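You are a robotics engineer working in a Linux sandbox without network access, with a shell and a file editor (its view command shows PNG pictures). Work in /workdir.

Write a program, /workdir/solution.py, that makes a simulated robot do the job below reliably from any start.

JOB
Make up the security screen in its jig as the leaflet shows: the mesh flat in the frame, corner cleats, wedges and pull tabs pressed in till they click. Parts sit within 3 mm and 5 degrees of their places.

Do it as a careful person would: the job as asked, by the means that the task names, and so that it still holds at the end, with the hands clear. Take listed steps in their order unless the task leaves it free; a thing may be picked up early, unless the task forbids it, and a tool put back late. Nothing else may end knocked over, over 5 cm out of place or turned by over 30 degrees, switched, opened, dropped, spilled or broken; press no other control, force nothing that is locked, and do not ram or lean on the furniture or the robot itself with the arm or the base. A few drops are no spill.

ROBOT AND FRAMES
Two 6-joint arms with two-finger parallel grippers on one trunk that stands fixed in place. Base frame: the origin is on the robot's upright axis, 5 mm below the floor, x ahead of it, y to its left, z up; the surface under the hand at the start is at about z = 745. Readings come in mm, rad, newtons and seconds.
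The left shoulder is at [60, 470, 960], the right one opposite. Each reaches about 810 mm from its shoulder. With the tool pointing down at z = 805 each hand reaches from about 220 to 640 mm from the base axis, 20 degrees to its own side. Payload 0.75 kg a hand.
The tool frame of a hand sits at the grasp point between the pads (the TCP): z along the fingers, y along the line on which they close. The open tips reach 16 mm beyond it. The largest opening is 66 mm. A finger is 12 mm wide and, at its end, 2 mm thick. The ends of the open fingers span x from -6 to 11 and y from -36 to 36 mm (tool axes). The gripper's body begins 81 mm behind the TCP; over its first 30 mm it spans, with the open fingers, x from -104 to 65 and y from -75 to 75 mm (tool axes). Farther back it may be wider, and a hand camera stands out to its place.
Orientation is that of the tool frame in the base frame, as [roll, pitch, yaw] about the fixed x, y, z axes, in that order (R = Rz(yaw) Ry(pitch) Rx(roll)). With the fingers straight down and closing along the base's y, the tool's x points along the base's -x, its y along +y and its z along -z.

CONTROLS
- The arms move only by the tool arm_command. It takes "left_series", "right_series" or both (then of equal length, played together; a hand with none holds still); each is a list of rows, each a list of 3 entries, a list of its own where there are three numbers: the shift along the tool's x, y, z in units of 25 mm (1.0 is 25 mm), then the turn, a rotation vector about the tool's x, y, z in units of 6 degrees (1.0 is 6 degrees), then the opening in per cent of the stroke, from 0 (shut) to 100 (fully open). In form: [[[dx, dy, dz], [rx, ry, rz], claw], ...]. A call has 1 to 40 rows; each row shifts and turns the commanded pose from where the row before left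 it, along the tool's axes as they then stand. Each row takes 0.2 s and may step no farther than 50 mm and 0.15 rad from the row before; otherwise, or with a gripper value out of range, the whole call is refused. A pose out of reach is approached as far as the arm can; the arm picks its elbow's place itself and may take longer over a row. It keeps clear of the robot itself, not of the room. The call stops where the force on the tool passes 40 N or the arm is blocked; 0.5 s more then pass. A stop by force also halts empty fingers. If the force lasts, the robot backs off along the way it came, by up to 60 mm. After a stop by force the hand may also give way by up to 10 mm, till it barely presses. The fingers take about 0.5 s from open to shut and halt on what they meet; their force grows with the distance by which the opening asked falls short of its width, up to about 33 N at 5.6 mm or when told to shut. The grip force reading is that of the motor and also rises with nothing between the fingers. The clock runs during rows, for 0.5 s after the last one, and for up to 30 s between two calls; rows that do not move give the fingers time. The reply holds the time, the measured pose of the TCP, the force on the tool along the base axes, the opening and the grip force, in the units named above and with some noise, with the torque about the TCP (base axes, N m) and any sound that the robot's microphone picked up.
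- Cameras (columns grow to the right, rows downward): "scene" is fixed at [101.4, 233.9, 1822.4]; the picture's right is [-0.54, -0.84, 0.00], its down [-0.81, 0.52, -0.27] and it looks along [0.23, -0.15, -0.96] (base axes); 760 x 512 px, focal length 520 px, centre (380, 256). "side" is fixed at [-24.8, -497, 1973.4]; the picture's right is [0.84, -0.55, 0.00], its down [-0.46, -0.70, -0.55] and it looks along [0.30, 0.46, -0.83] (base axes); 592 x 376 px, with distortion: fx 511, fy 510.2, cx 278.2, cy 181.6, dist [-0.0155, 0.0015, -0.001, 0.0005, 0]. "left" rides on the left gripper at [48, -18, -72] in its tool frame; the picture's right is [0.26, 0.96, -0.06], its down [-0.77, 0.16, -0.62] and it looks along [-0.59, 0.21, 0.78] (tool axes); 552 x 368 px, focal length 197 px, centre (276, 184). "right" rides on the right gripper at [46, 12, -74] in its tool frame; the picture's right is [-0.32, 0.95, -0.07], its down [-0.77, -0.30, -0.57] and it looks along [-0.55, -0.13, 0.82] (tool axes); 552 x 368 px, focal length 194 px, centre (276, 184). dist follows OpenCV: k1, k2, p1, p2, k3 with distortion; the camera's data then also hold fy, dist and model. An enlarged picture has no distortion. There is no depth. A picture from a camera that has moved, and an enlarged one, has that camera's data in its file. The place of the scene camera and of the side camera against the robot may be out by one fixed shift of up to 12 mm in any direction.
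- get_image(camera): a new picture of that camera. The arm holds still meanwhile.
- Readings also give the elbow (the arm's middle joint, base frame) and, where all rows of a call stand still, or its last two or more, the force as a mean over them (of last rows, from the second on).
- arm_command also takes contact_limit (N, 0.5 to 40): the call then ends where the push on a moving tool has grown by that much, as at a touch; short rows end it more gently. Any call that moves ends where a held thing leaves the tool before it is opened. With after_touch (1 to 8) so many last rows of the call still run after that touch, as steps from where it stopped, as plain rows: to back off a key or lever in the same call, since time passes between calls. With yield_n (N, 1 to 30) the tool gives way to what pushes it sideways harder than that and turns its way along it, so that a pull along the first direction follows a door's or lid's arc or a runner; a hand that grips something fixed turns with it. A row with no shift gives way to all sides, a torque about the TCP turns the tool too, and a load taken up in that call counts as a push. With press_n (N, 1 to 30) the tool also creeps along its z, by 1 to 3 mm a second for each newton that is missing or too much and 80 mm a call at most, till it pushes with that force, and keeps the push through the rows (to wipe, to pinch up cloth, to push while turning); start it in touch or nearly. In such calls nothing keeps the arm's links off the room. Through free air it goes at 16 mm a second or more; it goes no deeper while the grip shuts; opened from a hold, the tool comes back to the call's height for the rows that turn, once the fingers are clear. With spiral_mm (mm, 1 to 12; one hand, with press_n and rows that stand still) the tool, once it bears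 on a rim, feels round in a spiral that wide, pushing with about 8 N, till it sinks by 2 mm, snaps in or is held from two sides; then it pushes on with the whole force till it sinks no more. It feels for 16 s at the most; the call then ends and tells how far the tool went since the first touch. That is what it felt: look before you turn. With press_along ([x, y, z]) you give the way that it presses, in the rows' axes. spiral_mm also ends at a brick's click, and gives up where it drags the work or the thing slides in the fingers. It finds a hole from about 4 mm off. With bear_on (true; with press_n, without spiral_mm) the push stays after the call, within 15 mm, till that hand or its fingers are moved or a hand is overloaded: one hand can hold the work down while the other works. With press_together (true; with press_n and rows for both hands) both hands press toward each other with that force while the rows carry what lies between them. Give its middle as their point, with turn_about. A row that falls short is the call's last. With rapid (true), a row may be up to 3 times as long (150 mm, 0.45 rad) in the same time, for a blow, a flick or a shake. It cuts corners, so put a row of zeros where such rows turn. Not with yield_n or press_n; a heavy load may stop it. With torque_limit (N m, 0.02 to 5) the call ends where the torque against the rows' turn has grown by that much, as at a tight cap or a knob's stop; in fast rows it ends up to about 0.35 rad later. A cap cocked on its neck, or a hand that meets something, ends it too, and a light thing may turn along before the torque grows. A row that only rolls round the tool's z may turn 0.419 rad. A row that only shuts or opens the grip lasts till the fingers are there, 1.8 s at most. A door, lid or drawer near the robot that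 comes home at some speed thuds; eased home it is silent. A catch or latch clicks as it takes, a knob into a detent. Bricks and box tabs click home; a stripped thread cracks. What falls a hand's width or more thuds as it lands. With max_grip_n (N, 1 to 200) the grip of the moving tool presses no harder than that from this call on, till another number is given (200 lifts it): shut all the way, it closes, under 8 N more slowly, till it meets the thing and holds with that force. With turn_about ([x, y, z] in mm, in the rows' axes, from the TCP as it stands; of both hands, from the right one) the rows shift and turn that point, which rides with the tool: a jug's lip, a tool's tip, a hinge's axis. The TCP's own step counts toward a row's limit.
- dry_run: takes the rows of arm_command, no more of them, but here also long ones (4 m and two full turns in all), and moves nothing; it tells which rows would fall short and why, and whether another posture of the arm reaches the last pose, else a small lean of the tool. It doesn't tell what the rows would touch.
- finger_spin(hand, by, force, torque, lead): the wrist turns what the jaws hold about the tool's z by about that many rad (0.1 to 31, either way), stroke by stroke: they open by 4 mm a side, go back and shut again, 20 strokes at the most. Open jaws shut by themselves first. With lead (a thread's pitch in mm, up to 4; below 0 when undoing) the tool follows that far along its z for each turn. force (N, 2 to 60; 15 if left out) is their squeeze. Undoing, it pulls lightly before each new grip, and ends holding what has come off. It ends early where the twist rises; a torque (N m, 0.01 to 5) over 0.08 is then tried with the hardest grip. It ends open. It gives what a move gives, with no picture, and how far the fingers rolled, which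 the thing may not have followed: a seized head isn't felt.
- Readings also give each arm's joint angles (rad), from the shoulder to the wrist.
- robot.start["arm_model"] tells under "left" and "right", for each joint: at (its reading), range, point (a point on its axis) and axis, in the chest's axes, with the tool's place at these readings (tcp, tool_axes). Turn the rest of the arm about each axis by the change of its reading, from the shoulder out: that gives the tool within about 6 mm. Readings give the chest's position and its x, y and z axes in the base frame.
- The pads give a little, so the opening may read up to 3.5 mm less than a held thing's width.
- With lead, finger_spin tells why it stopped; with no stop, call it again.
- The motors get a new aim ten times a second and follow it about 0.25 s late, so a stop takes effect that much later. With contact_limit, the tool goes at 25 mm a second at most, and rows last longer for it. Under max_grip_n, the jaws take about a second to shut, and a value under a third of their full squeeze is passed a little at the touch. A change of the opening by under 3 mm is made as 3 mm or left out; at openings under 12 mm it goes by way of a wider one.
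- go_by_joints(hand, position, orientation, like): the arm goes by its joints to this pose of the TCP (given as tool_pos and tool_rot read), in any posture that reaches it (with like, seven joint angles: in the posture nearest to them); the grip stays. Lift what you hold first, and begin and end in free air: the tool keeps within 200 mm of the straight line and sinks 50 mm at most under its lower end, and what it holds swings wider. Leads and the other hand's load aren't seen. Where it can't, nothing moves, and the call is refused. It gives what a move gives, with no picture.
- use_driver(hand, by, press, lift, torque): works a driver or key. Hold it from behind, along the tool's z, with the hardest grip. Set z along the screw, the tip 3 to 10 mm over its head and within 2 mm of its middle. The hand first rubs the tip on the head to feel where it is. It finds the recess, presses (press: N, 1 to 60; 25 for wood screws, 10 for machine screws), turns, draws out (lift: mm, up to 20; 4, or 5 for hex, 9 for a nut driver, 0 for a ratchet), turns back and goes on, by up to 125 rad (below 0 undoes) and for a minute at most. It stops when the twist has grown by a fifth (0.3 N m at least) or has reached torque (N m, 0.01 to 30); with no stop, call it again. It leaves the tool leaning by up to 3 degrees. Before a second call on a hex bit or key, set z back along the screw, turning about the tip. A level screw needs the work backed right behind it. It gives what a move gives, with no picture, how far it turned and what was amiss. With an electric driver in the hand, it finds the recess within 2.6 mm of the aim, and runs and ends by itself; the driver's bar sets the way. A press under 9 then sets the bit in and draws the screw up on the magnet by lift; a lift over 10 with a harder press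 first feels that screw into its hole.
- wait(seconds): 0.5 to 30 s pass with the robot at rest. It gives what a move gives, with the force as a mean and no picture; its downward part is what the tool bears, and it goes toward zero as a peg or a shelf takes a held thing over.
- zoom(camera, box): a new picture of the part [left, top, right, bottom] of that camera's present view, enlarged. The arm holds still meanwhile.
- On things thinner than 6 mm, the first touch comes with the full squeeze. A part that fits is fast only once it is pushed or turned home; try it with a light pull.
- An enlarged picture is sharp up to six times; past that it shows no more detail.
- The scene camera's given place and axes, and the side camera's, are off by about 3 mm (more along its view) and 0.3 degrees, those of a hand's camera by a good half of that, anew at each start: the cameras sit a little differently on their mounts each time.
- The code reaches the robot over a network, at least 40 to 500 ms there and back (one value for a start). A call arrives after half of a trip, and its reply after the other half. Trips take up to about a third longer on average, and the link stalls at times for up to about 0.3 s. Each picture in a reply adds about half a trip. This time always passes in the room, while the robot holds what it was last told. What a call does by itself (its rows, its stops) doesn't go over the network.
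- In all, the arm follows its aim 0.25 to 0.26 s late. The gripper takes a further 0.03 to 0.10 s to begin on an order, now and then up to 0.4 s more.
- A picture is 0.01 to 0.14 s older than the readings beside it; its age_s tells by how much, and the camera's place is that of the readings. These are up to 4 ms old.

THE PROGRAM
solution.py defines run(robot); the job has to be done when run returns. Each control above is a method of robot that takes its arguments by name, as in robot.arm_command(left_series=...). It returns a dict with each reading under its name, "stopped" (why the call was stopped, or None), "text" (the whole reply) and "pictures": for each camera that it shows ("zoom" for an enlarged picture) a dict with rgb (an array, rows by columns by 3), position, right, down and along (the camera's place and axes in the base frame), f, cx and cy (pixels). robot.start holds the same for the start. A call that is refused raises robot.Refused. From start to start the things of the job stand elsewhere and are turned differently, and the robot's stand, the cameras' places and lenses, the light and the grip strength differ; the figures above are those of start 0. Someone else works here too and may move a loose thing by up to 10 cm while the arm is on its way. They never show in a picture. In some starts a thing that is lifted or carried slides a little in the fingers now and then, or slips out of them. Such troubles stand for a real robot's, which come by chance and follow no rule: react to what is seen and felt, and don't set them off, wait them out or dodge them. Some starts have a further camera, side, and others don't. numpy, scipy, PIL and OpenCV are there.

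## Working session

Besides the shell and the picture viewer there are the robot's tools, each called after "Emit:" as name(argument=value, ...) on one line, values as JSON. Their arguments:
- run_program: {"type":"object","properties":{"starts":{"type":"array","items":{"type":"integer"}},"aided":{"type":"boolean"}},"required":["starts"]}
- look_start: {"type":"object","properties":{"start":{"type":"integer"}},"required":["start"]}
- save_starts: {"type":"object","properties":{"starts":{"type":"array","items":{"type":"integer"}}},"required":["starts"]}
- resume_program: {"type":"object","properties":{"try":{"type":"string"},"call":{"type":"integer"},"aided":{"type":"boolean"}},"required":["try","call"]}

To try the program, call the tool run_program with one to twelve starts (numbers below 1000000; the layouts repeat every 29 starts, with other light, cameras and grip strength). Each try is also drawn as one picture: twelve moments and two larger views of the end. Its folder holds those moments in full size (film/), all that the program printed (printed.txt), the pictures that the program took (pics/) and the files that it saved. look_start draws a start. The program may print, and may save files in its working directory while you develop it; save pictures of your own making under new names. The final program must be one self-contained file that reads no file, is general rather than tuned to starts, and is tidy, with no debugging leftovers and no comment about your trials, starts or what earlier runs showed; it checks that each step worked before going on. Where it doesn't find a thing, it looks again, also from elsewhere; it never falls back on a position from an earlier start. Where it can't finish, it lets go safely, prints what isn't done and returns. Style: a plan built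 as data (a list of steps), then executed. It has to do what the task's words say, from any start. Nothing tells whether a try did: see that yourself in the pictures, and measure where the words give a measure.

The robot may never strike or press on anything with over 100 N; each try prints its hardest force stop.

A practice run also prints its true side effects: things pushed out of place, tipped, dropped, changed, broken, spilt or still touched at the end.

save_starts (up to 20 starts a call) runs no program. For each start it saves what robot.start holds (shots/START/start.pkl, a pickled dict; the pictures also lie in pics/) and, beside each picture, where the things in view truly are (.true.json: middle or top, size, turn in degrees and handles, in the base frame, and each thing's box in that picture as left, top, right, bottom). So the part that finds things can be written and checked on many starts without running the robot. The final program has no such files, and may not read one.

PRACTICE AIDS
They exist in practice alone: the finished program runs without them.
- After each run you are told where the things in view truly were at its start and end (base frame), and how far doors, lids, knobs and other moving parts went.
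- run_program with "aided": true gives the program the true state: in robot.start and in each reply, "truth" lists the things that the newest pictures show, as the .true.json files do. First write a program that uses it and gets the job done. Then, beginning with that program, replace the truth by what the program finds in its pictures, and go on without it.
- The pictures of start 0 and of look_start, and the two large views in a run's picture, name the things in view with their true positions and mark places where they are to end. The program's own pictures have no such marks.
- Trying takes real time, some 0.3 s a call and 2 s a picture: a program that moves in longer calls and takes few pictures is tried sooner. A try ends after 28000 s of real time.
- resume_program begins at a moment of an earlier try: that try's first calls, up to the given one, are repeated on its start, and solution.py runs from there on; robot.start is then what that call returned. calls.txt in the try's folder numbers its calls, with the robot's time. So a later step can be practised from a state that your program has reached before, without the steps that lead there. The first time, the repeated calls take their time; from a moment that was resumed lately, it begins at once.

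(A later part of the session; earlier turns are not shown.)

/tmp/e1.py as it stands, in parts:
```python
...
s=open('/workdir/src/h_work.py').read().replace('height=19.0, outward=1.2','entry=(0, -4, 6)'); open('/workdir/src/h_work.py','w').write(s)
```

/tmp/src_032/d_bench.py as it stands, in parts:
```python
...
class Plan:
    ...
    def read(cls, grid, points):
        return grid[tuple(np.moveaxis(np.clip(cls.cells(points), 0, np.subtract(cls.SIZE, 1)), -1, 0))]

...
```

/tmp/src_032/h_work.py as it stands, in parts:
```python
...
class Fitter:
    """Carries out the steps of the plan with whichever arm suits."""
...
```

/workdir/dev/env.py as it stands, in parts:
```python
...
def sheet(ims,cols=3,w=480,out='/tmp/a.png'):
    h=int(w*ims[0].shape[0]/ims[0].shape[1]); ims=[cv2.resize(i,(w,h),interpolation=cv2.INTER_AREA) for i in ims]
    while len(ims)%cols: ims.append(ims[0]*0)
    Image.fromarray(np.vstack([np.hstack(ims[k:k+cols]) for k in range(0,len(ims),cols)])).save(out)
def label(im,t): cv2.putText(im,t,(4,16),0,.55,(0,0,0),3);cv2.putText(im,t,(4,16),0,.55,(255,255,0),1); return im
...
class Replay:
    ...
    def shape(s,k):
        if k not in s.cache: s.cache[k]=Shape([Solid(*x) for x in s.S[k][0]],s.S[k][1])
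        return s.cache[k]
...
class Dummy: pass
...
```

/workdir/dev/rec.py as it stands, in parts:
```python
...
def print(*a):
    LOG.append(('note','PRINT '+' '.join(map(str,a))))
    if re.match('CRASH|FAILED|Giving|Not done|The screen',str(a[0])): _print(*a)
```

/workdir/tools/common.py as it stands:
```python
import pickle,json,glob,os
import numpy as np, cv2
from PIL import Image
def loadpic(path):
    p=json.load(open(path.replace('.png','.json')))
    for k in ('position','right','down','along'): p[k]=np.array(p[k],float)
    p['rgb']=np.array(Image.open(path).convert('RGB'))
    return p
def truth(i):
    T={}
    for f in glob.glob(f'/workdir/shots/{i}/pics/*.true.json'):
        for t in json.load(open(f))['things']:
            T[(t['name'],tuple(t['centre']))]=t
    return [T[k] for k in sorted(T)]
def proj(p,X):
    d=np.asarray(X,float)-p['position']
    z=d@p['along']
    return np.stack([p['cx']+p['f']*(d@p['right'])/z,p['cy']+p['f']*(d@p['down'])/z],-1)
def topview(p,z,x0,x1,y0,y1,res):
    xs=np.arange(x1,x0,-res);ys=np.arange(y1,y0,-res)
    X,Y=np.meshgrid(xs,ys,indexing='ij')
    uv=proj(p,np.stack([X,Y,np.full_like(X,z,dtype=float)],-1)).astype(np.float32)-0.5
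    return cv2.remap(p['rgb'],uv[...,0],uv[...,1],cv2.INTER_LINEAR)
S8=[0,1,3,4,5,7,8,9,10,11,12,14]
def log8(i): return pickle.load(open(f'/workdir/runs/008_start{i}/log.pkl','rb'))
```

Emit:
run_program(starts=[15,16,17,18,19,20,21,22,23,24,25,26])

```text
start 15: the program ran to its end; ended at 1372 s after 823 calls; force stops 1, the hardest at 41 N; side effects: none; picture: runs/032_start15/film.png
truly, at the start (base frame, mm): long frame bar middle [354.0, 329.0, 749.0], turned -91.0 degrees; short frame bar middle [422.0, 266.0, 749.0], turned 78.0 degrees; long frame bar middle [607.0, 293.0, 749.0], turned 83.0 degrees; short frame bar middle [506.0, 333.0, 749.0], turned -107.0 degrees; steel mesh sheet middle [558.0, -296.0, 769.0], turned -89.0 degrees; corner cleat middle [353.0, 507.0, 750.0], turned -91.0 degrees; long mesh wedge middle [397.0, -246.0, 758.0], turned -107.0 degrees; corner cleat middle [252.0, 357.0, 750.0], turned -158.0 degrees; short mesh wedge middle [271.0, -18.0, 750.0], turned -76.0 degrees; pull tab middle [347.0, -70.0, 749.0], turned 93.0 degrees; corner cleat middle [276.0, 474.0, 750.0], turned -7.0 degrees; long mesh wedge middle [359.0, -235.0, 758.0], turned -107.0 degrees; corner cleat middle [289.0, 200.0, 750.0], turned -89.0 degrees; short mesh wedge middle [283.0, -212.0, 758.0], turned 73.0 degrees; pull tab middle [320.0, -4.0, 749.0], turned 10.0 degrees; wedge board middle [340.0, -229.0, 750.0], turned -107.0 degrees
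truly, at the end (base frame, mm): long frame bar middle [394.0, 42.0, 760.0], turned -88.0 degrees; short frame bar middle [465.0, -52.0, 760.0], turned 2.0 degrees; long frame bar middle [530.0, 46.0, 760.0], turned 92.0 degrees; short frame bar middle [459.0, 140.0, 760.0], turned -178.0 degrees; steel mesh sheet middle [462.0, 44.0, 766.0], turned -88.0 degrees; corner cleat middle [527.0, -44.0, 767.0], turned 2.0 degrees; long mesh wedge middle [524.0, 46.0, 768.0], turned -88.0 degrees; corner cleat middle [403.0, -48.0, 767.0], turned -88.0 degrees; short mesh wedge middle [459.0, 134.0, 768.0], turned 2.0 degrees; pull tab middle [466.0, -60.0, 773.0], turned -179.0 degrees; corner cleat middle [397.0, 133.0, 767.0], turned -178.0 degrees; long mesh wedge middle [400.0, 43.0, 768.0], turned -88.0 degrees; corner cleat middle [522.0, 136.0, 767.0], turned 91.0 degrees; short mesh wedge middle [465.0, -46.0, 768.0], turned 2.0 degrees; pull tab middle [459.0, 149.0, 773.0], turned -178.0 degrees; pull handle box middle [321.0, -906.0, 756.0], turned -90.0 degrees
The screen is made up.

start 16: the program ran to its end; ended at 1459 s after 885 calls; force stops 0; side effects: none; picture: runs/032_start16/film.png
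truly, at the start (base frame, mm): long frame bar middle [597.0, 401.0, 741.0], turned 72.0 degrees; short frame bar middle [388.0, 365.0, 741.0], turned -62.0 degrees; long frame bar middle [320.0, 324.0, 741.0], turned -63.0 degrees; short frame bar middle [463.0, 327.0, 741.0], turned -98.0 degrees; steel mesh sheet middle [596.0, -279.0, 760.0], turned 101.0 degrees; corner cleat middle [287.0, 158.0, 742.0], turned 81.0 degrees; long mesh wedge middle [463.0, -284.0, 750.0], turned -70.0 degrees; corner cleat middle [228.0, 352.0, 742.0], turned 179.0 degrees; short mesh wedge middle [294.0, -36.0, 742.0], turned 90.0 degrees; pull tab middle [372.0, -120.0, 741.0], turned 119.0 degrees; corner cleat middle [388.0, 490.0, 742.0], turned -99.0 degrees; long mesh wedge middle [681.0, -246.0, 742.0], turned 70.0 degrees; corner cleat middle [529.0, -144.0, 742.0], turned 103.0 degrees; short mesh wedge middle [346.0, -326.0, 750.0], turned 110.0 degrees; pull tab middle [280.0, 102.0, 741.0], turned 2.0 degrees; wedge board middle [405.0, -305.0, 742.0], turned -70.0 degrees
truly, at the end (base frame, mm): long frame bar middle [410.0, 24.0, 753.0], turned -84.0 degrees; short frame bar middle [491.0, -67.0, 753.0], turned 6.0 degrees; long frame bar middle [550.0, 39.0, 753.0], turned 96.0 degrees; short frame bar middle [469.0, 131.0, 753.0], turned -174.0 degrees; steel mesh sheet middle [480.0, 32.0, 758.0], turned 97.0 degrees; corner cleat middle [534.0, 132.0, 760.0], turned 96.0 degrees; long mesh wedge middle [544.0, 39.0, 760.0], turned 96.0 degrees; corner cleat middle [406.0, 118.0, 760.0], turned -174.0 degrees; short mesh wedge middle [470.0, 125.0, 760.0], turned -174.0 degrees; pull tab middle [492.0, -76.0, 766.0], turned 6.0 degrees; corner cleat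 middle [426.0, -69.0, 760.0], turned -84.0 degrees; long mesh wedge middle [416.0, 25.0, 760.0], turned 96.0 degrees; corner cleat middle [555.0, -55.0, 760.0], turned 6.0 degrees; short mesh wedge middle [491.0, -61.0, 760.0], turned -174.0 degrees; pull tab middle [468.0, 140.0, 766.0], turned -174.0 degrees; pull handle box middle [417.0, -926.0, 748.0], turned -86.0 degrees
The screen is made up.

start 17: the program ran to its end; ended at 1388 s after 889 calls; force stops 0; side effects: none; picture: runs/032_start17/film.png
truly, at the start (base frame, mm): long frame bar middle [461.0, 310.0, 746.0], turned -134.0 degrees; short frame bar middle [508.0, 524.0, 746.0], turned -27.0 degrees; long frame bar middle [563.0, 288.0, 746.0], turned -98.0 degrees; short frame bar middle [711.0, 293.0, 746.0], turned -94.0 degrees; steel mesh sheet middle [600.0, -362.0, 765.0], turned 113.0 degrees; corner cleat middle [343.0, 378.0, 747.0], turned 168.0 degrees; long mesh wedge middle [462.0, -354.0, 756.0], turned -92.0 degrees; corner cleat middle [344.0, 296.0, 747.0], turned -83.0 degrees; short mesh wedge middle [436.0, -189.0, 747.0], turned -15.0 degrees; pull tab middle [371.0, -63.0, 746.0], turned 81.0 degrees; corner cleat middle [397.0, 182.0, 747.0], turned -152.0 degrees; long mesh wedge middle [417.0, -352.0, 756.0], turned -92.0 degrees; corner cleat middle [334.0, 54.0, 747.0], turned -96.0 degrees; short mesh wedge middle [329.0, -347.0, 756.0], turned 88.0 degrees; pull tab middle [340.0, -186.0, 746.0], turned 175.0 degrees; wedge board middle [396.0, -349.0, 747.0], turned -92.0 degrees
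truly, at the end (base frame, mm): long frame bar middle [445.0, -2.0, 759.0], turned -92.0 degrees; short frame bar middle [525.0, 104.0, 759.0], turned 178.0 degrees; long frame bar middle [597.0, -7.0, 759.0], turned 88.0 degrees; short frame bar middle [517.0, -113.0, 759.0], turned -2.0 degrees; steel mesh sheet middle [521.0, -4.0, 765.0], turned 88.0 degrees; corner cleat middle [447.0, -104.0, 767.0], turned -92.0 degrees; long mesh wedge middle [591.0, -7.0, 767.0], turned -92.0 degrees; corner cleat middle [595.0, 95.0, 767.0], turned 88.0 degrees; short mesh wedge middle [517.0, -106.0, 767.0], turned 178.0 degrees; pull tab middle [517.0, -123.0, 774.0], turned -2.0 degrees; corner cleat middle [454.0, 100.0, 767.0], turned 178.0 degrees; long mesh wedge middle [451.0, -2.0, 767.0], turned 88.0 degrees; corner cleat middle [588.0, -109.0, 767.0], turned -2.0 degrees; short mesh wedge middle [525.0, 97.0, 767.0], turned -2.0 degrees; pull tab middle [525.0, 114.0, 774.0], turned -2.0 degrees; pull handle box middle [322.0, -944.0, 753.0], turned -94.0 degrees
far long bar: the arm cannot get the long bar there as it is held
right short bar: the left arm does not reach that far
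The screen is made up.

start 18: the program ran to its end; ended at 716 s after 424 calls; force stops 0; side effects: ss bar2 on the floor; picture: runs/032_start18/film.png
truly, at the start (base frame, mm): long frame bar middle [684.0, 375.0, 752.0], turned 56.0 degrees; short frame bar middle [498.0, 233.0, 752.0], turned -82.0 degrees; long frame bar middle [550.0, 297.0, 752.0], turned -75.0 degrees; short frame bar middle [405.0, 278.0, 752.0], turned -71.0 degrees; steel mesh sheet middle [614.0, -315.0, 771.0], turned -106.0 degrees; corner cleat middle [408.0, 431.0, 752.0], turned 132.0 degrees; long mesh wedge middle [482.0, -303.0, 761.0], turned -80.0 degrees; corner cleat middle [359.0, 198.0, 752.0], turned -87.0 degrees; short mesh wedge middle [402.0, -316.0, 761.0], turned 100.0 degrees; pull tab middle [387.0, 36.0, 751.0], turned -144.0 degrees; corner cleat middle [359.0, 109.0, 752.0], turned -147.0 degrees; long mesh wedge middle [442.0, -309.0, 761.0], turned -80.0 degrees; corner cleat middle [397.0, -47.0, 752.0], turned -137.0 degrees; short mesh wedge middle [414.0, -162.0, 752.0], turned -17.0 degrees; pull tab middle [335.0, -2.0, 751.0], turned -102.0 degrees; wedge board middle [422.0, -313.0, 753.0], turned -80.0 degrees
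truly, at the end (base frame, mm): long frame bar middle [594.0, 430.0, 752.0], turned 55.0 degrees; short frame bar middle [498.0, 233.0, 752.0], turned -82.0 degrees; long frame bar middle [725.0, 770.0, 12.0], turned -42.0 degrees; short frame bar middle [405.0, 278.0, 752.0], turned -71.0 degrees; steel mesh sheet middle [614.0, -315.0, 771.0], turned -106.0 degrees; corner cleat middle [408.0, 431.0, 752.0], turned 132.0 degrees; long mesh wedge middle [482.0, -303.0, 761.0], turned -80.0 degrees; corner cleat middle [359.0, 198.0, 752.0], turned -87.0 degrees; short mesh wedge middle [402.0, -316.0, 761.0], turned 100.0 degrees; pull tab middle [387.0, 36.0, 751.0], turned -144.0 degrees; corner cleat middle [359.0, 109.0, 752.0], turned -147.0 degrees; long mesh wedge middle [442.0, -309.0, 761.0], turned -80.0 degrees; corner cleat middle [397.0, -47.0, 752.0], turned -137.0 degrees; short mesh wedge middle [414.0, -162.0, 752.0], turned -17.0 degrees; pull tab middle [335.0, -2.0, 751.0], turned -102.0 degrees; pull handle box middle [398.0, -954.0, 759.0], turned -91.0 degrees
far long bar: the long bar is not where it was
Giving up: it has not worked after many attempts.
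Not done: far long bar, near long bar, left short bar, right short bar, far left cleat, far right cleat, near right cleat, near left cleat, mesh, far long wedge, near long wedge, right short wedge, left short wedge, left pull tab, right pull tab

start 19: the program ran to its end; ended at 742 s after 426 calls; force stops 0; side effects: none; picture: runs/032_start19/film.png
truly, at the start (base frame, mm): long frame bar middle [513.0, 424.0, 753.0], turned 167.0 degrees; short frame bar middle [731.0, 264.0, 753.0], turned -86.0 degrees; long frame bar middle [594.0, 259.0, 753.0], turned -96.0 degrees; short frame bar middle [512.0, 213.0, 753.0], turned -101.0 degrees; steel mesh sheet middle [634.0, -365.0, 774.0], turned -92.0 degrees; corner cleat middle [390.0, 177.0, 753.0], turned -81.0 degrees; long mesh wedge middle [660.0, -225.0, 753.0], turned 179.0 degrees; corner cleat middle [386.0, -37.0, 753.0], turned -56.0 degrees; short mesh wedge middle [424.0, -302.0, 762.0], turned 82.0 degrees; pull tab middle [382.0, 116.0, 752.0], turned -38.0 degrees; corner cleat middle [403.0, -167.0, 753.0], turned -21.0 degrees; long mesh wedge middle [464.0, -307.0, 762.0], turned -98.0 degrees; corner cleat middle [414.0, 24.0, 753.0], turned 73.0 degrees; short mesh wedge middle [374.0, -453.0, 753.0], turned -77.0 degrees; pull tab middle [433.0, 283.0, 752.0], turned 94.0 degrees; wedge board middle [444.0, -305.0, 753.0], turned -98.0 degrees
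truly, at the end (base frame, mm): long frame bar middle [514.0, 425.0, 753.0], turned 168.0 degrees; short frame bar middle [731.0, 264.0, 753.0], turned -86.0 degrees; long frame bar middle [571.0, 243.0, 753.0], turned -96.0 degrees; short frame bar middle [512.0, 213.0, 753.0], turned -101.0 degrees; steel mesh sheet middle [634.0, -365.0, 774.0], turned -92.0 degrees; corner cleat middle [390.0, 177.0, 753.0], turned -81.0 degrees; long mesh wedge middle [660.0, -225.0, 753.0], turned 179.0 degrees; corner cleat middle [386.0, -37.0, 753.0], turned -56.0 degrees; short mesh wedge middle [424.0, -302.0, 762.0], turned 82.0 degrees; pull tab middle [382.0, 116.0, 752.0], turned -38.0 degrees; corner cleat middle [403.0, -167.0, 753.0], turned -21.0 degrees; long mesh wedge middle [464.0, -307.0, 762.0], turned -98.0 degrees; corner cleat middle [385.0, 17.0, 753.0], turned 74.0 degrees; short mesh wedge middle [374.0, -453.0, 753.0], turned -77.0 degrees; pull tab middle [433.0, 283.0, 752.0], turned 94.0 degrees
Giving up: it has not worked after many attempts.
Not done: far long bar, near long bar, left short bar, right short bar, far left cleat, far right cleat, near right cleat, near left cleat, mesh, far long wedge, near long wedge, right short wedge, left short wedge, left pull tab, right pull tab

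start 20: the program ran to its end; ended at 4127 s after 2038 calls; force stops 9, the hardest at 51 N; side effects: ss rack hangs over the edge; picture: runs/032_start20/film.png
truly, at the start (base frame, mm): long frame bar middle [549.0, 100.0, 755.0], turned -60.0 degrees; short frame bar middle [364.0, 201.0, 755.0], turned -80.0 degrees; long frame bar middle [430.0, 162.0, 755.0], turned -86.0 degrees; short frame bar middle [310.0, 105.0, 755.0], turned -73.0 degrees; steel mesh sheet middle [519.0, -489.0, 774.0], turned 127.0 degrees; corner cleat middle [312.0, -322.0, 756.0], turned -119.0 degrees; long mesh wedge middle [627.0, -344.0, 756.0], turned -100.0 degrees; corner cleat middle [228.0, 147.0, 756.0], turned 18.0 degrees; short mesh wedge middle [306.0, -468.0, 765.0], turned 86.0 degrees; pull tab middle [240.0, 345.0, 755.0], turned 65.0 degrees; corner cleat middle [261.0, -69.0, 756.0], turned -62.0 degrees; long mesh wedge middle [349.0, -470.0, 765.0], turned -94.0 degrees; corner cleat middle [281.0, -168.0, 756.0], turned -179.0 degrees; short mesh wedge middle [263.0, -465.0, 765.0], turned 86.0 degrees; pull tab middle [288.0, -232.0, 755.0], turned 32.0 degrees
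truly, at the end (base frame, mm): long frame bar middle [367.0, -165.0, 767.0], turned -86.0 degrees; short frame bar middle [449.0, -263.0, 767.0], turned 4.0 degrees; long frame bar middle [514.0, -154.0, 767.0], turned 94.0 degrees; short frame bar middle [432.0, -56.0, 767.0], turned -176.0 degrees; steel mesh sheet middle [439.0, -160.0, 773.0], turned -85.0 degrees; corner cleat middle [380.0, -263.0, 775.0], turned -86.0 degrees; long mesh wedge middle [507.0, -154.0, 775.0], turned -86.0 degrees; corner cleat middle [365.0, -67.0, 775.0], turned -176.0 degrees; short mesh wedge middle [448.0, -257.0, 775.0], turned 4.0 degrees; pull tab middle [240.0, 345.0, 755.0], turned 65.0 degrees; corner cleat middle [500.0, -57.0, 775.0], turned 94.0 degrees; long mesh wedge middle [373.0, -165.0, 775.0], turned -86.0 degrees; corner cleat middle [516.0, -252.0, 775.0], turned 4.0 degrees; short mesh wedge middle [195.0, -460.0, 765.0], turned 109.0 degrees; pull tab middle [290.0, -235.0, 755.0], turned 32.0 degrees; wedge board middle [255.0, -439.0, 756.0], turned -71.0 degrees
mesh: the mesh does not drop into its recess
mesh: the mesh does not drop into its recess
mesh: the mesh does not drop into its recess
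mesh: the mesh does not drop into its recess
mesh: the mesh does not drop into its recess
near long wedge: the long wedge is not where it was put
right short wedge: the short wedge was missed by the fingers
right short wedge: the short wedge does not go in
left short wedge: no short wedge is to be found
left short wedge: no short wedge is to be found
left short wedge: no short wedge is to be found
left short wedge: the short wedge was missed by the fingers
left short wedge: no short wedge is to be found
Giving up: it has not worked after many attempts.
Not done: left short wedge, left pull tab, right pull tab

start 21: the program ran to its end; ended at 2297 s after 1074 calls; force stops 0; side effects: none; picture: runs/032_start21/film.png
truly, at the start (base frame, mm): long frame bar middle [567.0, 236.0, 740.0], turned -108.0 degrees; short frame bar middle [421.0, 249.0, 740.0], turned -85.0 degrees; long frame bar middle [487.0, 285.0, 740.0], turned -94.0 degrees; short frame bar middle [342.0, 206.0, 740.0], turned -76.0 degrees; steel mesh sheet middle [578.0, -356.0, 758.0], turned -85.0 degrees; corner cleat middle [245.0, 403.0, 741.0], turned 98.0 degrees; long mesh wedge middle [465.0, -385.0, 750.0], turned -89.0 degrees; corner cleat middle [266.0, 201.0, 741.0], turned -15.0 degrees; short mesh wedge middle [326.0, -253.0, 741.0], turned 149.0 degrees; pull tab middle [439.0, -234.0, 740.0], turned -45.0 degrees; corner cleat middle [284.0, 88.0, 741.0], turned 107.0 degrees; long mesh wedge middle [421.0, -386.0, 750.0], turned -89.0 degrees; corner cleat middle [295.0, -10.0, 741.0], turned 141.0 degrees; short mesh wedge middle [332.0, -387.0, 750.0], turned 91.0 degrees; pull tab middle [661.0, -120.0, 740.0], turned 95.0 degrees; wedge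 board middle [399.0, -386.0, 741.0], turned -89.0 degrees
truly, at the end (base frame, mm): long frame bar middle [411.0, -63.0, 753.0], turned -84.0 degrees; short frame bar middle [497.0, -163.0, 753.0], turned 6.0 degrees; long frame bar middle [562.0, -47.0, 753.0], turned 96.0 degrees; short frame bar middle [476.0, 53.0, 753.0], turned -174.0 degrees; steel mesh sheet middle [487.0, -55.0, 759.0], turned -84.0 degrees; corner cleat middle [407.0, 39.0, 761.0], turned -174.0 degrees; long mesh wedge middle [556.0, -47.0, 761.0], turned -84.0 degrees; corner cleat middle [546.0, 54.0, 761.0], turned 96.0 degrees; short mesh wedge middle [497.0, -156.0, 761.0], turned 6.0 degrees; pull tab middle [475.0, 62.0, 767.0], turned -174.0 degrees; corner cleat middle [427.0, -164.0, 761.0], turned -84.0 degrees; long mesh wedge middle [417.0, -63.0, 761.0], turned 96.0 degrees; corner cleat middle [566.0, -149.0, 761.0], turned 6.0 degrees; short mesh wedge middle [477.0, 46.0, 761.0], turned -174.0 degrees; pull tab middle [675.0, -106.0, 739.0], turned 124.0 degrees; wedge board middle [398.0, -386.0, 741.0], turned -90.0 degrees
right short bar: the short bar slipped out of the fingers
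right pull tab: no hand can take the tab as it lies
right pull tab: no hand can take the tab as it lies
right pull tab: no hand can take the tab as it lies
right pull tab: no hand can take the tab as it lies
right pull tab: no hand can take the tab as it lies
right pull tab: no hand can take the tab as it lies
right pull tab: no hand can take the tab as it lies
right pull tab: no hand can take the tab as it lies
right pull tab: no hand can take the tab as it lies
right pull tab: no hand can take the tab as it lies
right pull tab: no hand can take the tab as it lies
right pull tab: no hand can take the tab as it lies
right pull tab: no hand can take the tab as it lies
right pull tab: no hand can take the tab as it lies
right pull tab: no hand can take the tab as it lies
right pull tab: no hand can take the tab as it lies
right pull tab: no hand can take the tab as it lies
right pull tab: no hand can take the tab as it lies
right pull tab: no hand can take the tab as it lies
right pull tab: the tab was missed by the fingers
right pull tab: no hand can take the tab as it lies
right pull tab: no hand can take the tab as it lies
right pull tab: no hand can take the tab as it lies
right pull tab: no hand can take the tab as it lies
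right pull tab: no hand can take the tab as it lies
right pull tab: no hand can take the tab as it lies
right pull tab: no hand can take the tab as it lies
right pull tab: no hand can take the tab as it lies
Giving up: it has not worked after many attempts.
Not done: right pull tab

start 22: the program ran to its end; ended at 1394 s after 893 calls; force stops 2, the hardest at 44 N; side effects: none; picture: runs/032_start22/film.png
truly, at the start (base frame, mm): long frame bar middle [445.0, 236.0, 751.0], turned -96.0 degrees; short frame bar middle [356.0, 259.0, 751.0], turned -79.0 degrees; long frame bar middle [554.0, 260.0, 751.0], turned -110.0 degrees; short frame bar middle [605.0, 197.0, 751.0], turned 81.0 degrees; steel mesh sheet middle [565.0, -381.0, 769.0], turned 101.0 degrees; corner cleat middle [249.0, 134.0, 752.0], turned 88.0 degrees; long mesh wedge middle [460.0, -402.0, 760.0], turned -85.0 degrees; corner cleat middle [300.0, 34.0, 752.0], turned 33.0 degrees; short mesh wedge middle [501.0, -239.0, 752.0], turned -10.0 degrees; pull tab middle [293.0, -297.0, 751.0], turned 30.0 degrees; corner cleat middle [273.0, 227.0, 752.0], turned -61.0 degrees; long mesh wedge middle [419.0, -405.0, 760.0], turned -85.0 degrees; corner cleat middle [359.0, -205.0, 752.0], turned 124.0 degrees; short mesh wedge middle [336.0, -412.0, 760.0], turned 95.0 degrees; pull tab middle [364.0, 441.0, 751.0], turned 152.0 degrees; wedge board middle [398.0, -407.0, 752.0], turned -85.0 degrees
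truly, at the end (base frame, mm): long frame bar middle [550.0, -28.0, 763.0], turned 95.0 degrees; short frame bar middle [470.0, 66.0, 763.0], turned -175.0 degrees; long frame bar middle [408.0, -41.0, 763.0], turned -85.0 degrees; short frame bar middle [488.0, -135.0, 763.0], turned 5.0 degrees; steel mesh sheet middle [478.0, -34.0, 768.0], turned 95.0 degrees; corner cleat middle [405.0, 54.0, 770.0], turned -175.0 degrees; long mesh wedge middle [543.0, -28.0, 770.0], turned -85.0 degrees; corner cleat middle [423.0, -135.0, 770.0], turned -85.0 degrees; short mesh wedge middle [488.0, -129.0, 770.0], turned 5.0 degrees; pull tab middle [489.0, -144.0, 776.0], turned -174.0 degrees; corner cleat middle [535.0, 66.0, 770.0], turned 95.0 degrees; long mesh wedge middle [414.0, -41.0, 770.0], turned 95.0 degrees; corner cleat middle [553.0, -123.0, 770.0], turned 5.0 degrees; short mesh wedge middle [470.0, 60.0, 770.0], turned -175.0 degrees; pull tab middle [469.0, 75.0, 776.0], turned -175.0 degrees; wedge board middle [396.0, -407.0, 752.0], turned -85.0 degrees
near right cleat: the cleat does not go in
The screen is made up.

start 23: the program ran to its end; ended at 1167 s after 707 calls; force stops 2, the hardest at 44 N; side effects: none; picture: runs/032_start23/film.png
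truly, at the start (base frame, mm): long frame bar middle [628.0, 104.0, 742.0], turned 90.0 degrees; short frame bar middle [562.0, 219.0, 742.0], turned -79.0 degrees; long frame bar middle [461.0, 283.0, 742.0], turned 98.0 degrees; short frame bar middle [367.0, 212.0, 742.0], turned -52.0 degrees; steel mesh sheet middle [639.0, -298.0, 761.0], turned -56.0 degrees; corner cleat middle [230.0, 382.0, 743.0], turned -3.0 degrees; long mesh wedge middle [478.0, -389.0, 751.0], turned -99.0 degrees; corner cleat middle [362.0, -188.0, 743.0], turned -108.0 degrees; short mesh wedge middle [400.0, -377.0, 751.0], turned 81.0 degrees; pull tab middle [266.0, 191.0, 742.0], turned -13.0 degrees; corner cleat middle [276.0, 125.0, 743.0], turned -86.0 degrees; long mesh wedge middle [439.0, -383.0, 751.0], turned -99.0 degrees; corner cleat middle [293.0, 25.0, 743.0], turned -55.0 degrees; short mesh wedge middle [306.0, -338.0, 743.0], turned 98.0 degrees; pull tab middle [355.0, -110.0, 742.0], turned -9.0 degrees
truly, at the end (base frame, mm): long frame bar middle [557.0, -40.0, 753.0], turned 97.0 degrees; short frame bar middle [502.0, -142.0, 753.0], turned 7.0 degrees; long frame bar middle [425.0, -56.0, 753.0], turned -83.0 degrees; short frame bar middle [480.0, 46.0, 753.0], turned -173.0 degrees; steel mesh sheet middle [707.0, -267.0, 750.0], turned -65.0 degrees; corner cleat middle [419.0, 34.0, 760.0], turned -173.0 degrees; long mesh wedge middle [478.0, -389.0, 751.0], turned -99.0 degrees; corner cleat middle [441.0, -144.0, 760.0], turned -83.0 degrees; short mesh wedge middle [400.0, -377.0, 751.0], turned 81.0 degrees; pull tab middle [266.0, 191.0, 742.0], turned -13.0 degrees; corner cleat middle [541.0, 48.0, 760.0], turned 97.0 degrees; long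 mesh wedge middle [439.0, -383.0, 751.0], turned -99.0 degrees; corner cleat middle [563.0, -129.0, 760.0], turned 7.0 degrees; short mesh wedge middle [306.0, -338.0, 743.0], turned 98.0 degrees; pull tab middle [355.0, -110.0, 742.0], turned -9.0 degrees
far long bar: the long bar slipped out of the fingers
mesh: the mesh slipped out of the fingers
mesh: no hand can take the mesh as it lies
mesh: no hand can take the mesh as it lies
mesh: no hand can take the mesh as it lies
mesh: no hand can take the mesh as it lies
mesh: no hand can take the mesh as it lies
mesh: the mesh slipped out of the fingers
mesh: no hand can take the mesh as it lies
mesh: no hand can take the mesh as it lies
mesh: no hand can take the mesh as it lies
mesh: no hand can take the mesh as it lies
mesh: no hand can take the mesh as it lies
mesh: no hand can take the mesh as it lies
mesh: no hand can take the mesh as it lies
mesh: no hand can take the mesh as it lies
mesh: no hand can take the mesh as it lies
mesh: no hand can take the mesh as it lies
mesh: no hand can take the mesh as it lies
mesh: no hand can take the mesh as it lies
mesh: no hand can take the mesh as it lies
mesh: no hand can take the mesh as it lies
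mesh: no hand can take the mesh as it lies
mesh: no hand can take the mesh as it lies
mesh: no hand can take the mesh as it lies
mesh: no hand can take the mesh as it lies
mesh: no hand can take the mesh as it lies
mesh: no hand can take the mesh as it lies
mesh: no hand can take the mesh as it lies
Giving up: it has not worked after many attempts.
Not done: mesh, far long wedge, near long wedge, right short wedge, left short wedge, left pull tab, right pull tab

start 24: the program ran to its end; ended at 1730 s after 1093 calls; force stops 1, the hardest at 43 N; side effects: none; picture: runs/032_start24/film.png
truly, at the start (base frame, mm): long frame bar middle [680.0, 325.0, 748.0], turned -102.0 degrees; short frame bar middle [549.0, 326.0, 748.0], turned -87.0 degrees; long frame bar middle [461.0, 330.0, 748.0], turned -82.0 degrees; short frame bar middle [406.0, 281.0, 748.0], turned -85.0 degrees; steel mesh sheet middle [573.0, -274.0, 767.0], turned -78.0 degrees; corner cleat middle [341.0, 343.0, 749.0], turned -73.0 degrees; long mesh wedge middle [422.0, -312.0, 757.0], turned -70.0 degrees; corner cleat middle [275.0, 290.0, 749.0], turned -5.0 degrees; short mesh wedge middle [594.0, -126.0, 749.0], turned -176.0 degrees; pull tab middle [281.0, -19.0, 748.0], turned 32.0 degrees; corner cleat middle [278.0, 171.0, 749.0], turned -19.0 degrees; long mesh wedge middle [386.0, -332.0, 757.0], turned -70.0 degrees; corner cleat middle [584.0, 181.0, 749.0], turned -52.0 degrees; short mesh wedge middle [308.0, -355.0, 757.0], turned 110.0 degrees; pull tab middle [366.0, -142.0, 748.0], turned -121.0 degrees; wedge board middle [365.0, -334.0, 749.0], turned -70.0 degrees
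truly, at the end (base frame, mm): long frame bar middle [408.0, 11.0, 760.0], turned -88.0 degrees; short frame bar middle [473.0, 112.0, 760.0], turned -178.0 degrees; long frame bar middle [546.0, 16.0, 760.0], turned 92.0 degrees; short frame bar middle [481.0, -85.0, 760.0], turned 2.0 degrees; steel mesh sheet middle [476.0, 13.0, 765.0], turned -88.0 degrees; corner cleat middle [544.0, -76.0, 767.0], turned 2.0 degrees; long mesh wedge middle [540.0, 16.0, 767.0], turned -88.0 degrees; corner cleat middle [410.0, 103.0, 767.0], turned -178.0 degrees; short mesh wedge middle [473.0, 106.0, 767.0], turned 3.0 degrees; pull tab middle [481.0, -94.0, 773.0], turned 2.0 degrees; corner cleat middle [537.0, 109.0, 767.0], turned 92.0 degrees; long mesh wedge middle [414.0, 11.0, 767.0], turned 92.0 degrees; corner cleat middle [417.0, -82.0, 767.0], turned -88.0 degrees; short mesh wedge middle [481.0, -79.0, 767.0], turned -178.0 degrees; pull tab middle [473.0, 121.0, 773.0], turned -178.0 degrees; pull handle box middle [348.0, -938.0, 754.0], turned -90.0 degrees
near long bar: the long bar was missed by the fingers
near long bar: the left arm does not reach that far
left short wedge: the short wedge lies otherwise than it seemed to
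The screen is made up.

start 25: the program ran to its end; ended at 1627 s after 913 calls; force stops 0; side effects: none; picture: runs/032_start25/film.png
truly, at the start (base frame, mm): long frame bar middle [673.0, 284.0, 750.0], turned -169.0 degrees; short frame bar middle [441.0, 271.0, 750.0], turned -84.0 degrees; long frame bar middle [370.0, 293.0, 750.0], turned 96.0 degrees; short frame bar middle [520.0, 365.0, 750.0], turned 78.0 degrees; steel mesh sheet middle [623.0, -309.0, 772.0], turned 93.0 degrees; corner cleat middle [282.0, 466.0, 751.0], turned -108.0 degrees; long mesh wedge middle [569.0, -165.0, 751.0], turned -168.0 degrees; corner cleat middle [288.0, 292.0, 751.0], turned -104.0 degrees; short mesh wedge middle [364.0, -317.0, 759.0], turned 87.0 degrees; pull tab middle [294.0, -87.0, 750.0], turned 161.0 degrees; corner cleat middle [322.0, 80.0, 751.0], turned -49.0 degrees; long mesh wedge middle [405.0, -319.0, 759.0], turned -93.0 degrees; corner cleat middle [284.0, 212.0, 751.0], turned 155.0 degrees; short mesh wedge middle [275.0, -390.0, 751.0], turned -91.0 degrees; pull tab middle [347.0, -20.0, 750.0], turned -119.0 degrees; wedge board middle [385.0, -318.0, 751.0], turned -93.0 degrees
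truly, at the end (base frame, mm): long frame bar middle [554.0, 19.0, 762.0], turned 92.0 degrees; short frame bar middle [488.0, -84.0, 762.0], turned 2.0 degrees; long frame bar middle [414.0, 13.0, 762.0], turned -88.0 degrees; short frame bar middle [480.0, 115.0, 762.0], turned -178.0 degrees; steel mesh sheet middle [483.0, 16.0, 767.0], turned 92.0 degrees; corner cleat middle [423.0, -80.0, 769.0], turned -88.0 degrees; long mesh wedge middle [420.0, 13.0, 769.0], turned -88.0 degrees; corner cleat middle [416.0, 107.0, 769.0], turned -178.0 degrees; short mesh wedge middle [488.0, -78.0, 769.0], turned 2.0 degrees; pull tab middle [488.0, -93.0, 775.0], turned -178.0 degrees; corner cleat middle [545.0, 112.0, 769.0], turned 92.0 degrees; long mesh wedge middle [548.0, 18.0, 769.0], turned -88.0 degrees; corner cleat middle [552.0, -76.0, 769.0], turned 2.0 degrees; short mesh wedge middle [480.0, 109.0, 769.0], turned -178.0 degrees; pull tab middle [480.0, 124.0, 775.0], turned -178.0 degrees; pull handle box middle [352.0, -935.0, 758.0], turned -90.0 degrees
right short bar: the short bar is not where it was
left pull tab: the left arm did not get where it was sent
The screen is made up.

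start 26: the program ran to its end; ended at 1569 s after 964 calls; force stops 0; side effects: none; picture: runs/032_start26/film.png
truly, at the start (base frame, mm): long frame bar middle [669.0, 181.0, 744.0], turned 94.0 degrees; short frame bar middle [488.0, 404.0, 744.0], turned 91.0 degrees; long frame bar middle [566.0, 282.0, 744.0], turned -86.0 degrees; short frame bar middle [421.0, 376.0, 744.0], turned -101.0 degrees; steel mesh sheet middle [568.0, -285.0, 762.0], turned 75.0 degrees; corner cleat middle [328.0, 496.0, 744.0], turned -21.0 degrees; long mesh wedge middle [427.0, -328.0, 754.0], turned -88.0 degrees; corner cleat middle [314.0, 239.0, 744.0], turned 165.0 degrees; short mesh wedge middle [338.0, -332.0, 754.0], turned 93.0 degrees; pull tab middle [305.0, -204.0, 743.0], turned 7.0 degrees; corner cleat middle [312.0, -86.0, 744.0], turned -146.0 degrees; long mesh wedge middle [382.0, -330.0, 754.0], turned -88.0 degrees; corner cleat middle [321.0, 5.0, 744.0], turned -57.0 degrees; short mesh wedge middle [304.0, -152.0, 744.0], turned -29.0 degrees; pull tab middle [423.0, 165.0, 743.0], turned 110.0 degrees; wedge board middle [360.0, -331.0, 745.0], turned -88.0 degrees
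truly, at the end (base frame, mm): long frame bar middle [417.0, -11.0, 756.0], turned -93.0 degrees; short frame bar middle [499.0, 92.0, 756.0], turned 177.0 degrees; long frame bar middle [569.0, -20.0, 756.0], turned 86.0 degrees; short frame bar middle [487.0, -124.0, 756.0], turned -3.0 degrees; steel mesh sheet middle [493.0, -16.0, 762.0], turned 86.0 degrees; corner cleat middle [429.0, 90.0, 764.0], turned 176.0 degrees; long mesh wedge middle [563.0, -20.0, 764.0], turned -94.0 degrees; corner cleat middle [570.0, 82.0, 764.0], turned 87.0 degrees; short mesh wedge middle [499.0, 86.0, 764.0], turned -3.0 degrees; pull tab middle [486.0, -134.0, 771.0], turned -4.0 degrees; corner cleat middle [417.0, -113.0, 764.0], turned -93.0 degrees; long mesh wedge middle [423.0, -11.0, 764.0], turned 87.0 degrees; corner cleat middle [557.0, -122.0, 764.0], turned -3.0 degrees; short mesh wedge middle [487.0, -117.0, 764.0], turned 177.0 degrees; pull tab middle [500.0, 102.0, 771.0], turned -3.0 degrees; pull handle box middle [269.0, -949.0, 751.0], turned -95.0 degrees
right short bar: the short bar is not where it was
The screen is made up.
```

```bash
cd /workdir && ls runs/032_start18 runs/032_start18/film | head -30; ls runs/032_start18/pics | head -12; python3 - <<'E'
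exec(open('/workdir/dev/env.py').read())
ims=[]
for k in (18,19):
    fs=sorted(glob.glob('/workdir/runs/032_start%d/pics/*_scene.png'%k)); print(k,[os.path.basename(f) for f in fs][:5])
    im=np.array(Image.open(fs[0]).convert('RGB'))[20:440,60:640]; ims.append(label(np.ascontiguousarray(im),str(k)))
sheet(ims,2,700)
E
```

```text
runs/032_start18:
calls.txt
film
film.png
pics
printed.txt
solution.py

runs/032_start18/film:
00_0s.png
01_17s.png
02_59s.png
03_88s.png
04_132s.png
05_169s.png
06_239s.png
07_308s.png
08_407s.png
09_510s.png
10_670s.png
11_716s.png
000_left.json
000_left.png
000_right.json
000_right.png
000_scene.json
000_scene.png
000_side.json
000_side.png
007_scene.json
007_scene.png
008_zoom.json
008_zoom.png
18 ['000_scene.png', '007_scene.png', '009_scene.png', '242_scene.png']
19 ['000_scene.png', '007_scene.png', '009_scene.png']
```

View /tmp/a.png

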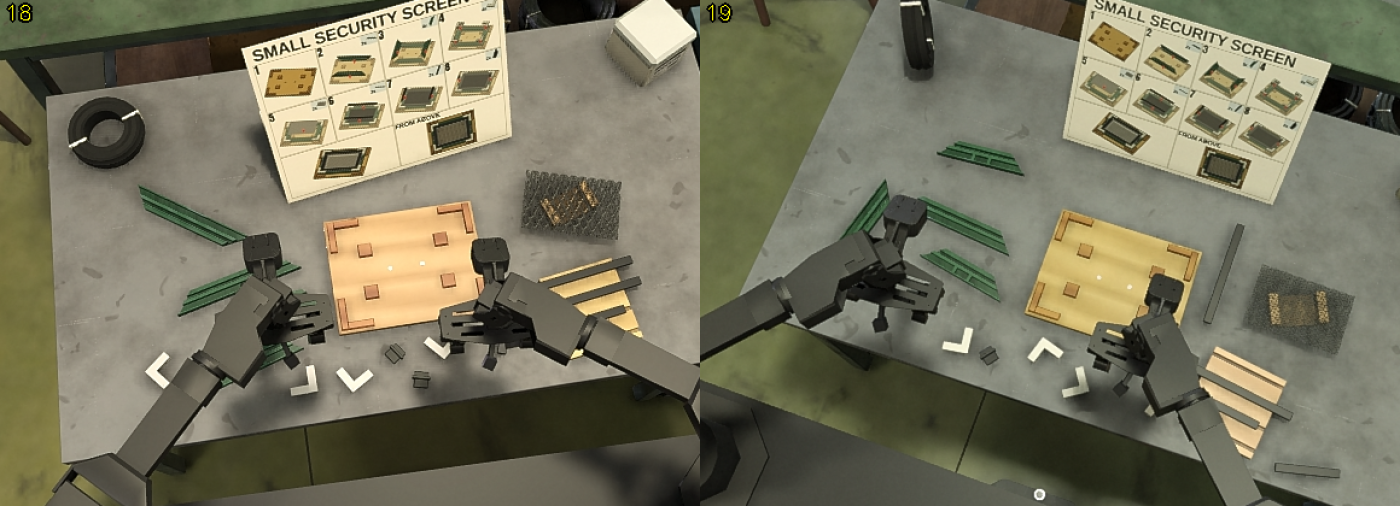

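```bash
cd /workdir && cat tools/common.py | head -30; cat runs/032_start18/pics/008_zoom.json; cat >> dev/env.py <<'E'
class DirScene(LogScene):
    """Serves a scene picture of a plain try, and the zooms that followed it."""
    def __init__(s,r,n):
        d='/workdir/runs/%s/pics/'%r; s.full=loadpic(d+'%03d_scene.png'%n); s.z=[]; s.hit=s.n=0; k=n+1
        while os.path.exists(d+'%03d_zoom.png'%k):
            p=loadpic(d+'%03d_zoom.png'%k); m=p['f']/s.full['f']; l,t=s.full['cx']-p['cx']/m,s.full['cy']-p['cy']/m; h,w=p['rgb'].shape[:2]
            s.z.append((np.array([l,t,l+w/m,t+h/m]),p)); k+=1
def dirscenes(r): return sorted(int(os.path.basename(f).split('_')[0]) for f in glob.glob('/workdir/runs/%s/pics/*_scene.png'%r))
def fresh_fitter():
    rb=Dummy(); rb.start=pickle.load(open('/workdir/dev/start.pkl','rb')); return Fitter(rb)
E
python3 -c "
import pickle; pickle.dump(pickle.load(open('/tmp/route_cases.pkl','rb'))[0],open('/workdir/dev/start.pkl','wb'))"; sed -n '275,410p' src/d_bench.py
```

```text
import pickle,json,glob,os
import numpy as np, cv2
from PIL import Image
def loadpic(path):
    p=json.load(open(path.replace('.png','.json')))
    for k in ('position','right','down','along'): p[k]=np.array(p[k],float)
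    p['rgb']=np.array(Image.open(path).convert('RGB'))
    return p
def truth(i):
    T={}
    for f in glob.glob(f'/workdir/shots/{i}/pics/*.true.json'):
        for t in json.load(open(f))['things']:
            T[(t['name'],tuple(t['centre']))]=t
    return [T[k] for k in sorted(T)]
def proj(p,X):
    d=np.asarray(X,float)-p['position']
    z=d@p['along']
    return np.stack([p['cx']+p['f']*(d@p['right'])/z,p['cy']+p['f']*(d@p['down'])/z],-1)
def topview(p,z,x0,x1,y0,y1,res):
    xs=np.arange(x1,x0,-res);ys=np.arange(y1,y0,-res)
    X,Y=np.meshgrid(xs,ys,indexing='ij')
    uv=proj(p,np.stack([X,Y,np.full_like(X,z,dtype=float)],-1)).astype(np.float32)-0.5
    return cv2.remap(p['rgb'],uv[...,0],uv[...,1],cv2.INTER_LINEAR)
S8=[0,1,3,4,5,7,8,9,10,11,12,14]
def log8(i): return pickle.load(open(f'/workdir/runs/008_start{i}/log.pkl','rb'))
{"position": [63.2, 92.6, 2177.9], "right": [-0.1279, -0.9918, 0.0], "down": [-0.9464, 0.122, -0.2992], "along": [0.2967, -0.0383, -0.9542], "f": 1923.5, "cx": 334.7, "cy": 298.7, "age_s": 0.046}                     + 6 * Plan.read(strange, outline).any(1))
            firm = (least > 8) & (borne @ ends).all(1)
            found.append((poses[firm], costs[firm]))
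        return (np.concatenate(column) for column in zip(*found))

    def support(self, kind, face, place, yaw):
        """The height of what a thing at this place would lie on, and whether it would lie level."""
        shape = kind.shape
        if kind.name == 'board':
            return TABLE_HEIGHT, True
        if kind.name == 'mesh':
            return TABLE_HEIGHT + REST_HEIGHT, True
        pose = lying(shape, face, *place, yaw, TABLE_HEIGHT)
        if self.in_board(kind, pose):
            return TABLE_HEIGHT + BOARD_FLOOR * self.scale, True
        low, floor, high = np.percentile(self.floor_under(apply(pose, shape.points[shape.rank < 0.1])), (20, 75, 92))
        return floor, high - low < 1

    def examine(self, plan, kind, place, yaw, faces):
        """Takes a closer look at an outline; gives the thing in the pose that fits best."""
        shape, trials, sight, view = kind.shape, [], None, None
        for face in faces:
            floor, level = self.support(kind, face, place, yaw)
            lean = 1.0 if level else 4.0
            x, y = plan.lifted(place, floor + 0.7 * np.ptp(apply(face, shape.corners)[:, 2]))
            if not view:
                sight = self.close_up([x, y, floor], shape.radius) if plan.view is self.overview else plan.view
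                view = self.prepared(sight, kind, [x, y, floor])
                view.glaring = kind.tint == GREENISH and plan.read(plan.tones, place).mean() > -0.1
            ways = 4 if shape.radius < 45 or kind.name == 'board' else 2
            for way in range(ways // 2 if kind.symmetric and abs(face[2, 2]) > 0.99 else ways):
                pose = lying(shape, face, x, y, yaw + way * 2 * np.pi / ways, floor)
                axes = turn(heading(pose) * Z)
                roll = 4.0 if kind.name == 'tab' else 0.5 * lean ** 2
                slack = 9.0 if kind.name in UNDRAWN else 4.0
                doubt = doubt_of((slack, slack, 0.2 * lean ** 2), (roll, 0.1 * lean ** 2, 220 / shape.radius), axes)
                found = match([(view, self.bodies())], [Body(shape, pose)], apply(pose, shape.middle), doubt)
                doubt = doubt_of((1.5 * lean, 1.5 * lean, lean), (2 * roll + 2, lean, 50 / shape.radius), axes)
                thing = Thing(kind, found.motion @ pose, doubt)
                like = UNDRAWN.get(kind.name) or likeness(sight, thing.body, self.bodies(), TABLE_HEIGHT, plan.cast)
                thing.merit = min(like + found.share, 5 * like) * ~Plan.read(self.beyond_table, thing.middle)
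                thing.unclear = kind.tint == DIM and (not level or self.on_jig(thing.middle))
                trials.append((like + found.share / 2 + 0.02 * (face is kind.faces[0]), thing))
            if level and floor > TABLE_HEIGHT + 1 and trials[0][1].merit > SURE:
                break
        return max(trials, key=lambda trial: trial[0])[1]

    def missing(self, kind):
        return len(self.of_kind(kind.name)) < kind.count

    def candidates(self, plan, kind, where):
        """Adds the missing things of this kind that the plan shows beyond doubt; gives the doubtful ones."""
        for thing in self.things:
            plan.note(thing)
        doubtful, yaws = [], (0, np.pi * (2 - kind.symmetric))
        for score, place, yaw in plan.outlines(kind.outline, kind.tint, 12, yaws, where, kind.name not in UNDRAWN):
            if score > 0.4 and self.missing(kind) and plan.read(plan.free, place):
                thing = self.examine(plan, kind, place, yaw, kind.faces)
                if thing.merit < LIKELY and score > 0.7 and kind.rare_faces:
                    thing = self.examine(plan, kind, place, yaw, kind.faces + kind.rare_faces)
                telling = np.clip(score - 0.78, 0, 0.17) * (thing.unclear and plan.read(plan.murky, place))
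                thing.merit += min(score, 1) - 0.8 + 5 * telling - 0.1 * self.times_lost(thing)
                if thing.merit >= (SURE if kind.name in UNDRAWN else CERTAIN):
                    self.things.append(thing)
                    plan.note(thing)
                elif thing.merit > LIKELY - 0.1 * self.vain_searches[kind.name]:
                    doubtful.append(thing)
        return doubtful

    def fill_in(self, doubtful):
        """Takes the best of the doubtful things for those that are missing, unless another part lies there."""
        for thing in sorted(doubtful, key=lambda thing: -thing.merit):
            rivals = [other for other in self.things if not (other.seated or {thing.kind.name, other.kind.name} & {*UNDRAWN})]
            if self.missing(thing.kind) and all(overlap(thing, other) < 0.4 for other in rivals):
                self.things.append(thing)

    def find(self, plan, wanted, elsewhere=False):
        """Looks for the wanted kind all over the plan, and for other missing things in the given cells."""
        doubtful = [thing for thing in self.loose(wanted) if thing.merit < SURE]
        self.things = [thing for thing in self.things if thing not in doubtful]
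        for kind in self.kinds.values():
            where = kind.name == wanted or elsewhere
            found = self.candidates(plan, kind, where) if self.missing(kind) and np.any(where) else []
            if kind.name in UNDRAWN:
                self.fill_in(found)
            else:
                doubtful += found
        self.fill_in(doubtful)

    def mesh_on_frame(self, margin=0.0):
        """The pose of the mesh against the frame, taken to lie half sunk into its recess; None if it isn't there."""
        shape, pose = self.kinds['mesh'].shape, self.jig @ shift((BAR_LEDGE + BAR_HEIGHT) / 2 * self.scale * Z)
        view = self.close_up(pose[:3, 3], shape.radius + margin)
        pose, share = match_weave(view, Body(shape, pose))
        frame = [thing.body for thing in self.things if thing.seated]
        if share < 0.33 or not frame:
            return None
        sights = [(view, [Body(shape, pose), self.fixtures['jig']])]
        return inv(match(sights, frame, self.jig[:3, 3], doubt_of((1.5, 1.5, 0.01), (0.01, 0.01, 0.5))).motion) @ pose

    def survey(self, wanted, anew):
        """Looks for the wanted kind, and for other things where something has changed since the last look anew.

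        Things on the jig are left as they are known, as the hands have seen them better.
        """
        def holds_good(thing):
            moved = plan.changed[Plan.area(corners_of(thing.body))].mean() > 0.1
            return self.on_jig(thing.middle) or not moved and (thing.merit >= SURE or thing.kind.name != wanted)

        plan, work = self.look(), Plan.area(corners_of(self.fixtures['jig']))
        plan.compare(self.latest or plan)
        self.things, self.latest = list(filter(holds_good, self.things)), plan
        plan.compare(self.earlier or plan)
        plan.murky = work & (not anew)
        boards = set(self.of_kind('board'))
        if 'leaflet' in self.fixtures:
            plan.cover(self.fixtures['leaflet'])
        if wanted == 'mesh' and not self.of_kind('mesh'):
            pose = self.mesh_on_frame()
            self.things += [Thing(self.kinds['mesh'], pose, doubt_of(2, 1))] * (pose is not None)
        self.find(plan, wanted, not self.earlier or plan.changed)
        for board in set(self.of_kind('board')) - boards:
            self.things.remove(board)
            self.things.append(self.examine(plan, board.kind, board.middle[:2], heading(board.pose), rolled(0)))
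        if anew or not self.earlier:
            self.earlier = plan
        for mesh in self.of_kind('mesh'):
            under = shift(*mesh.middle[:2], TABLE_HEIGHT) @ turn(heading(mesh.pose) * Z)
            self.fixtures.setdefault('rest', Body(Shape(rest_solids()), under))
        if self.footprints is None:
            self.footprints = np.vstack([corners_of(self.fixtures['jig']), *(corners_of(t.body) for t in self.things)])
```

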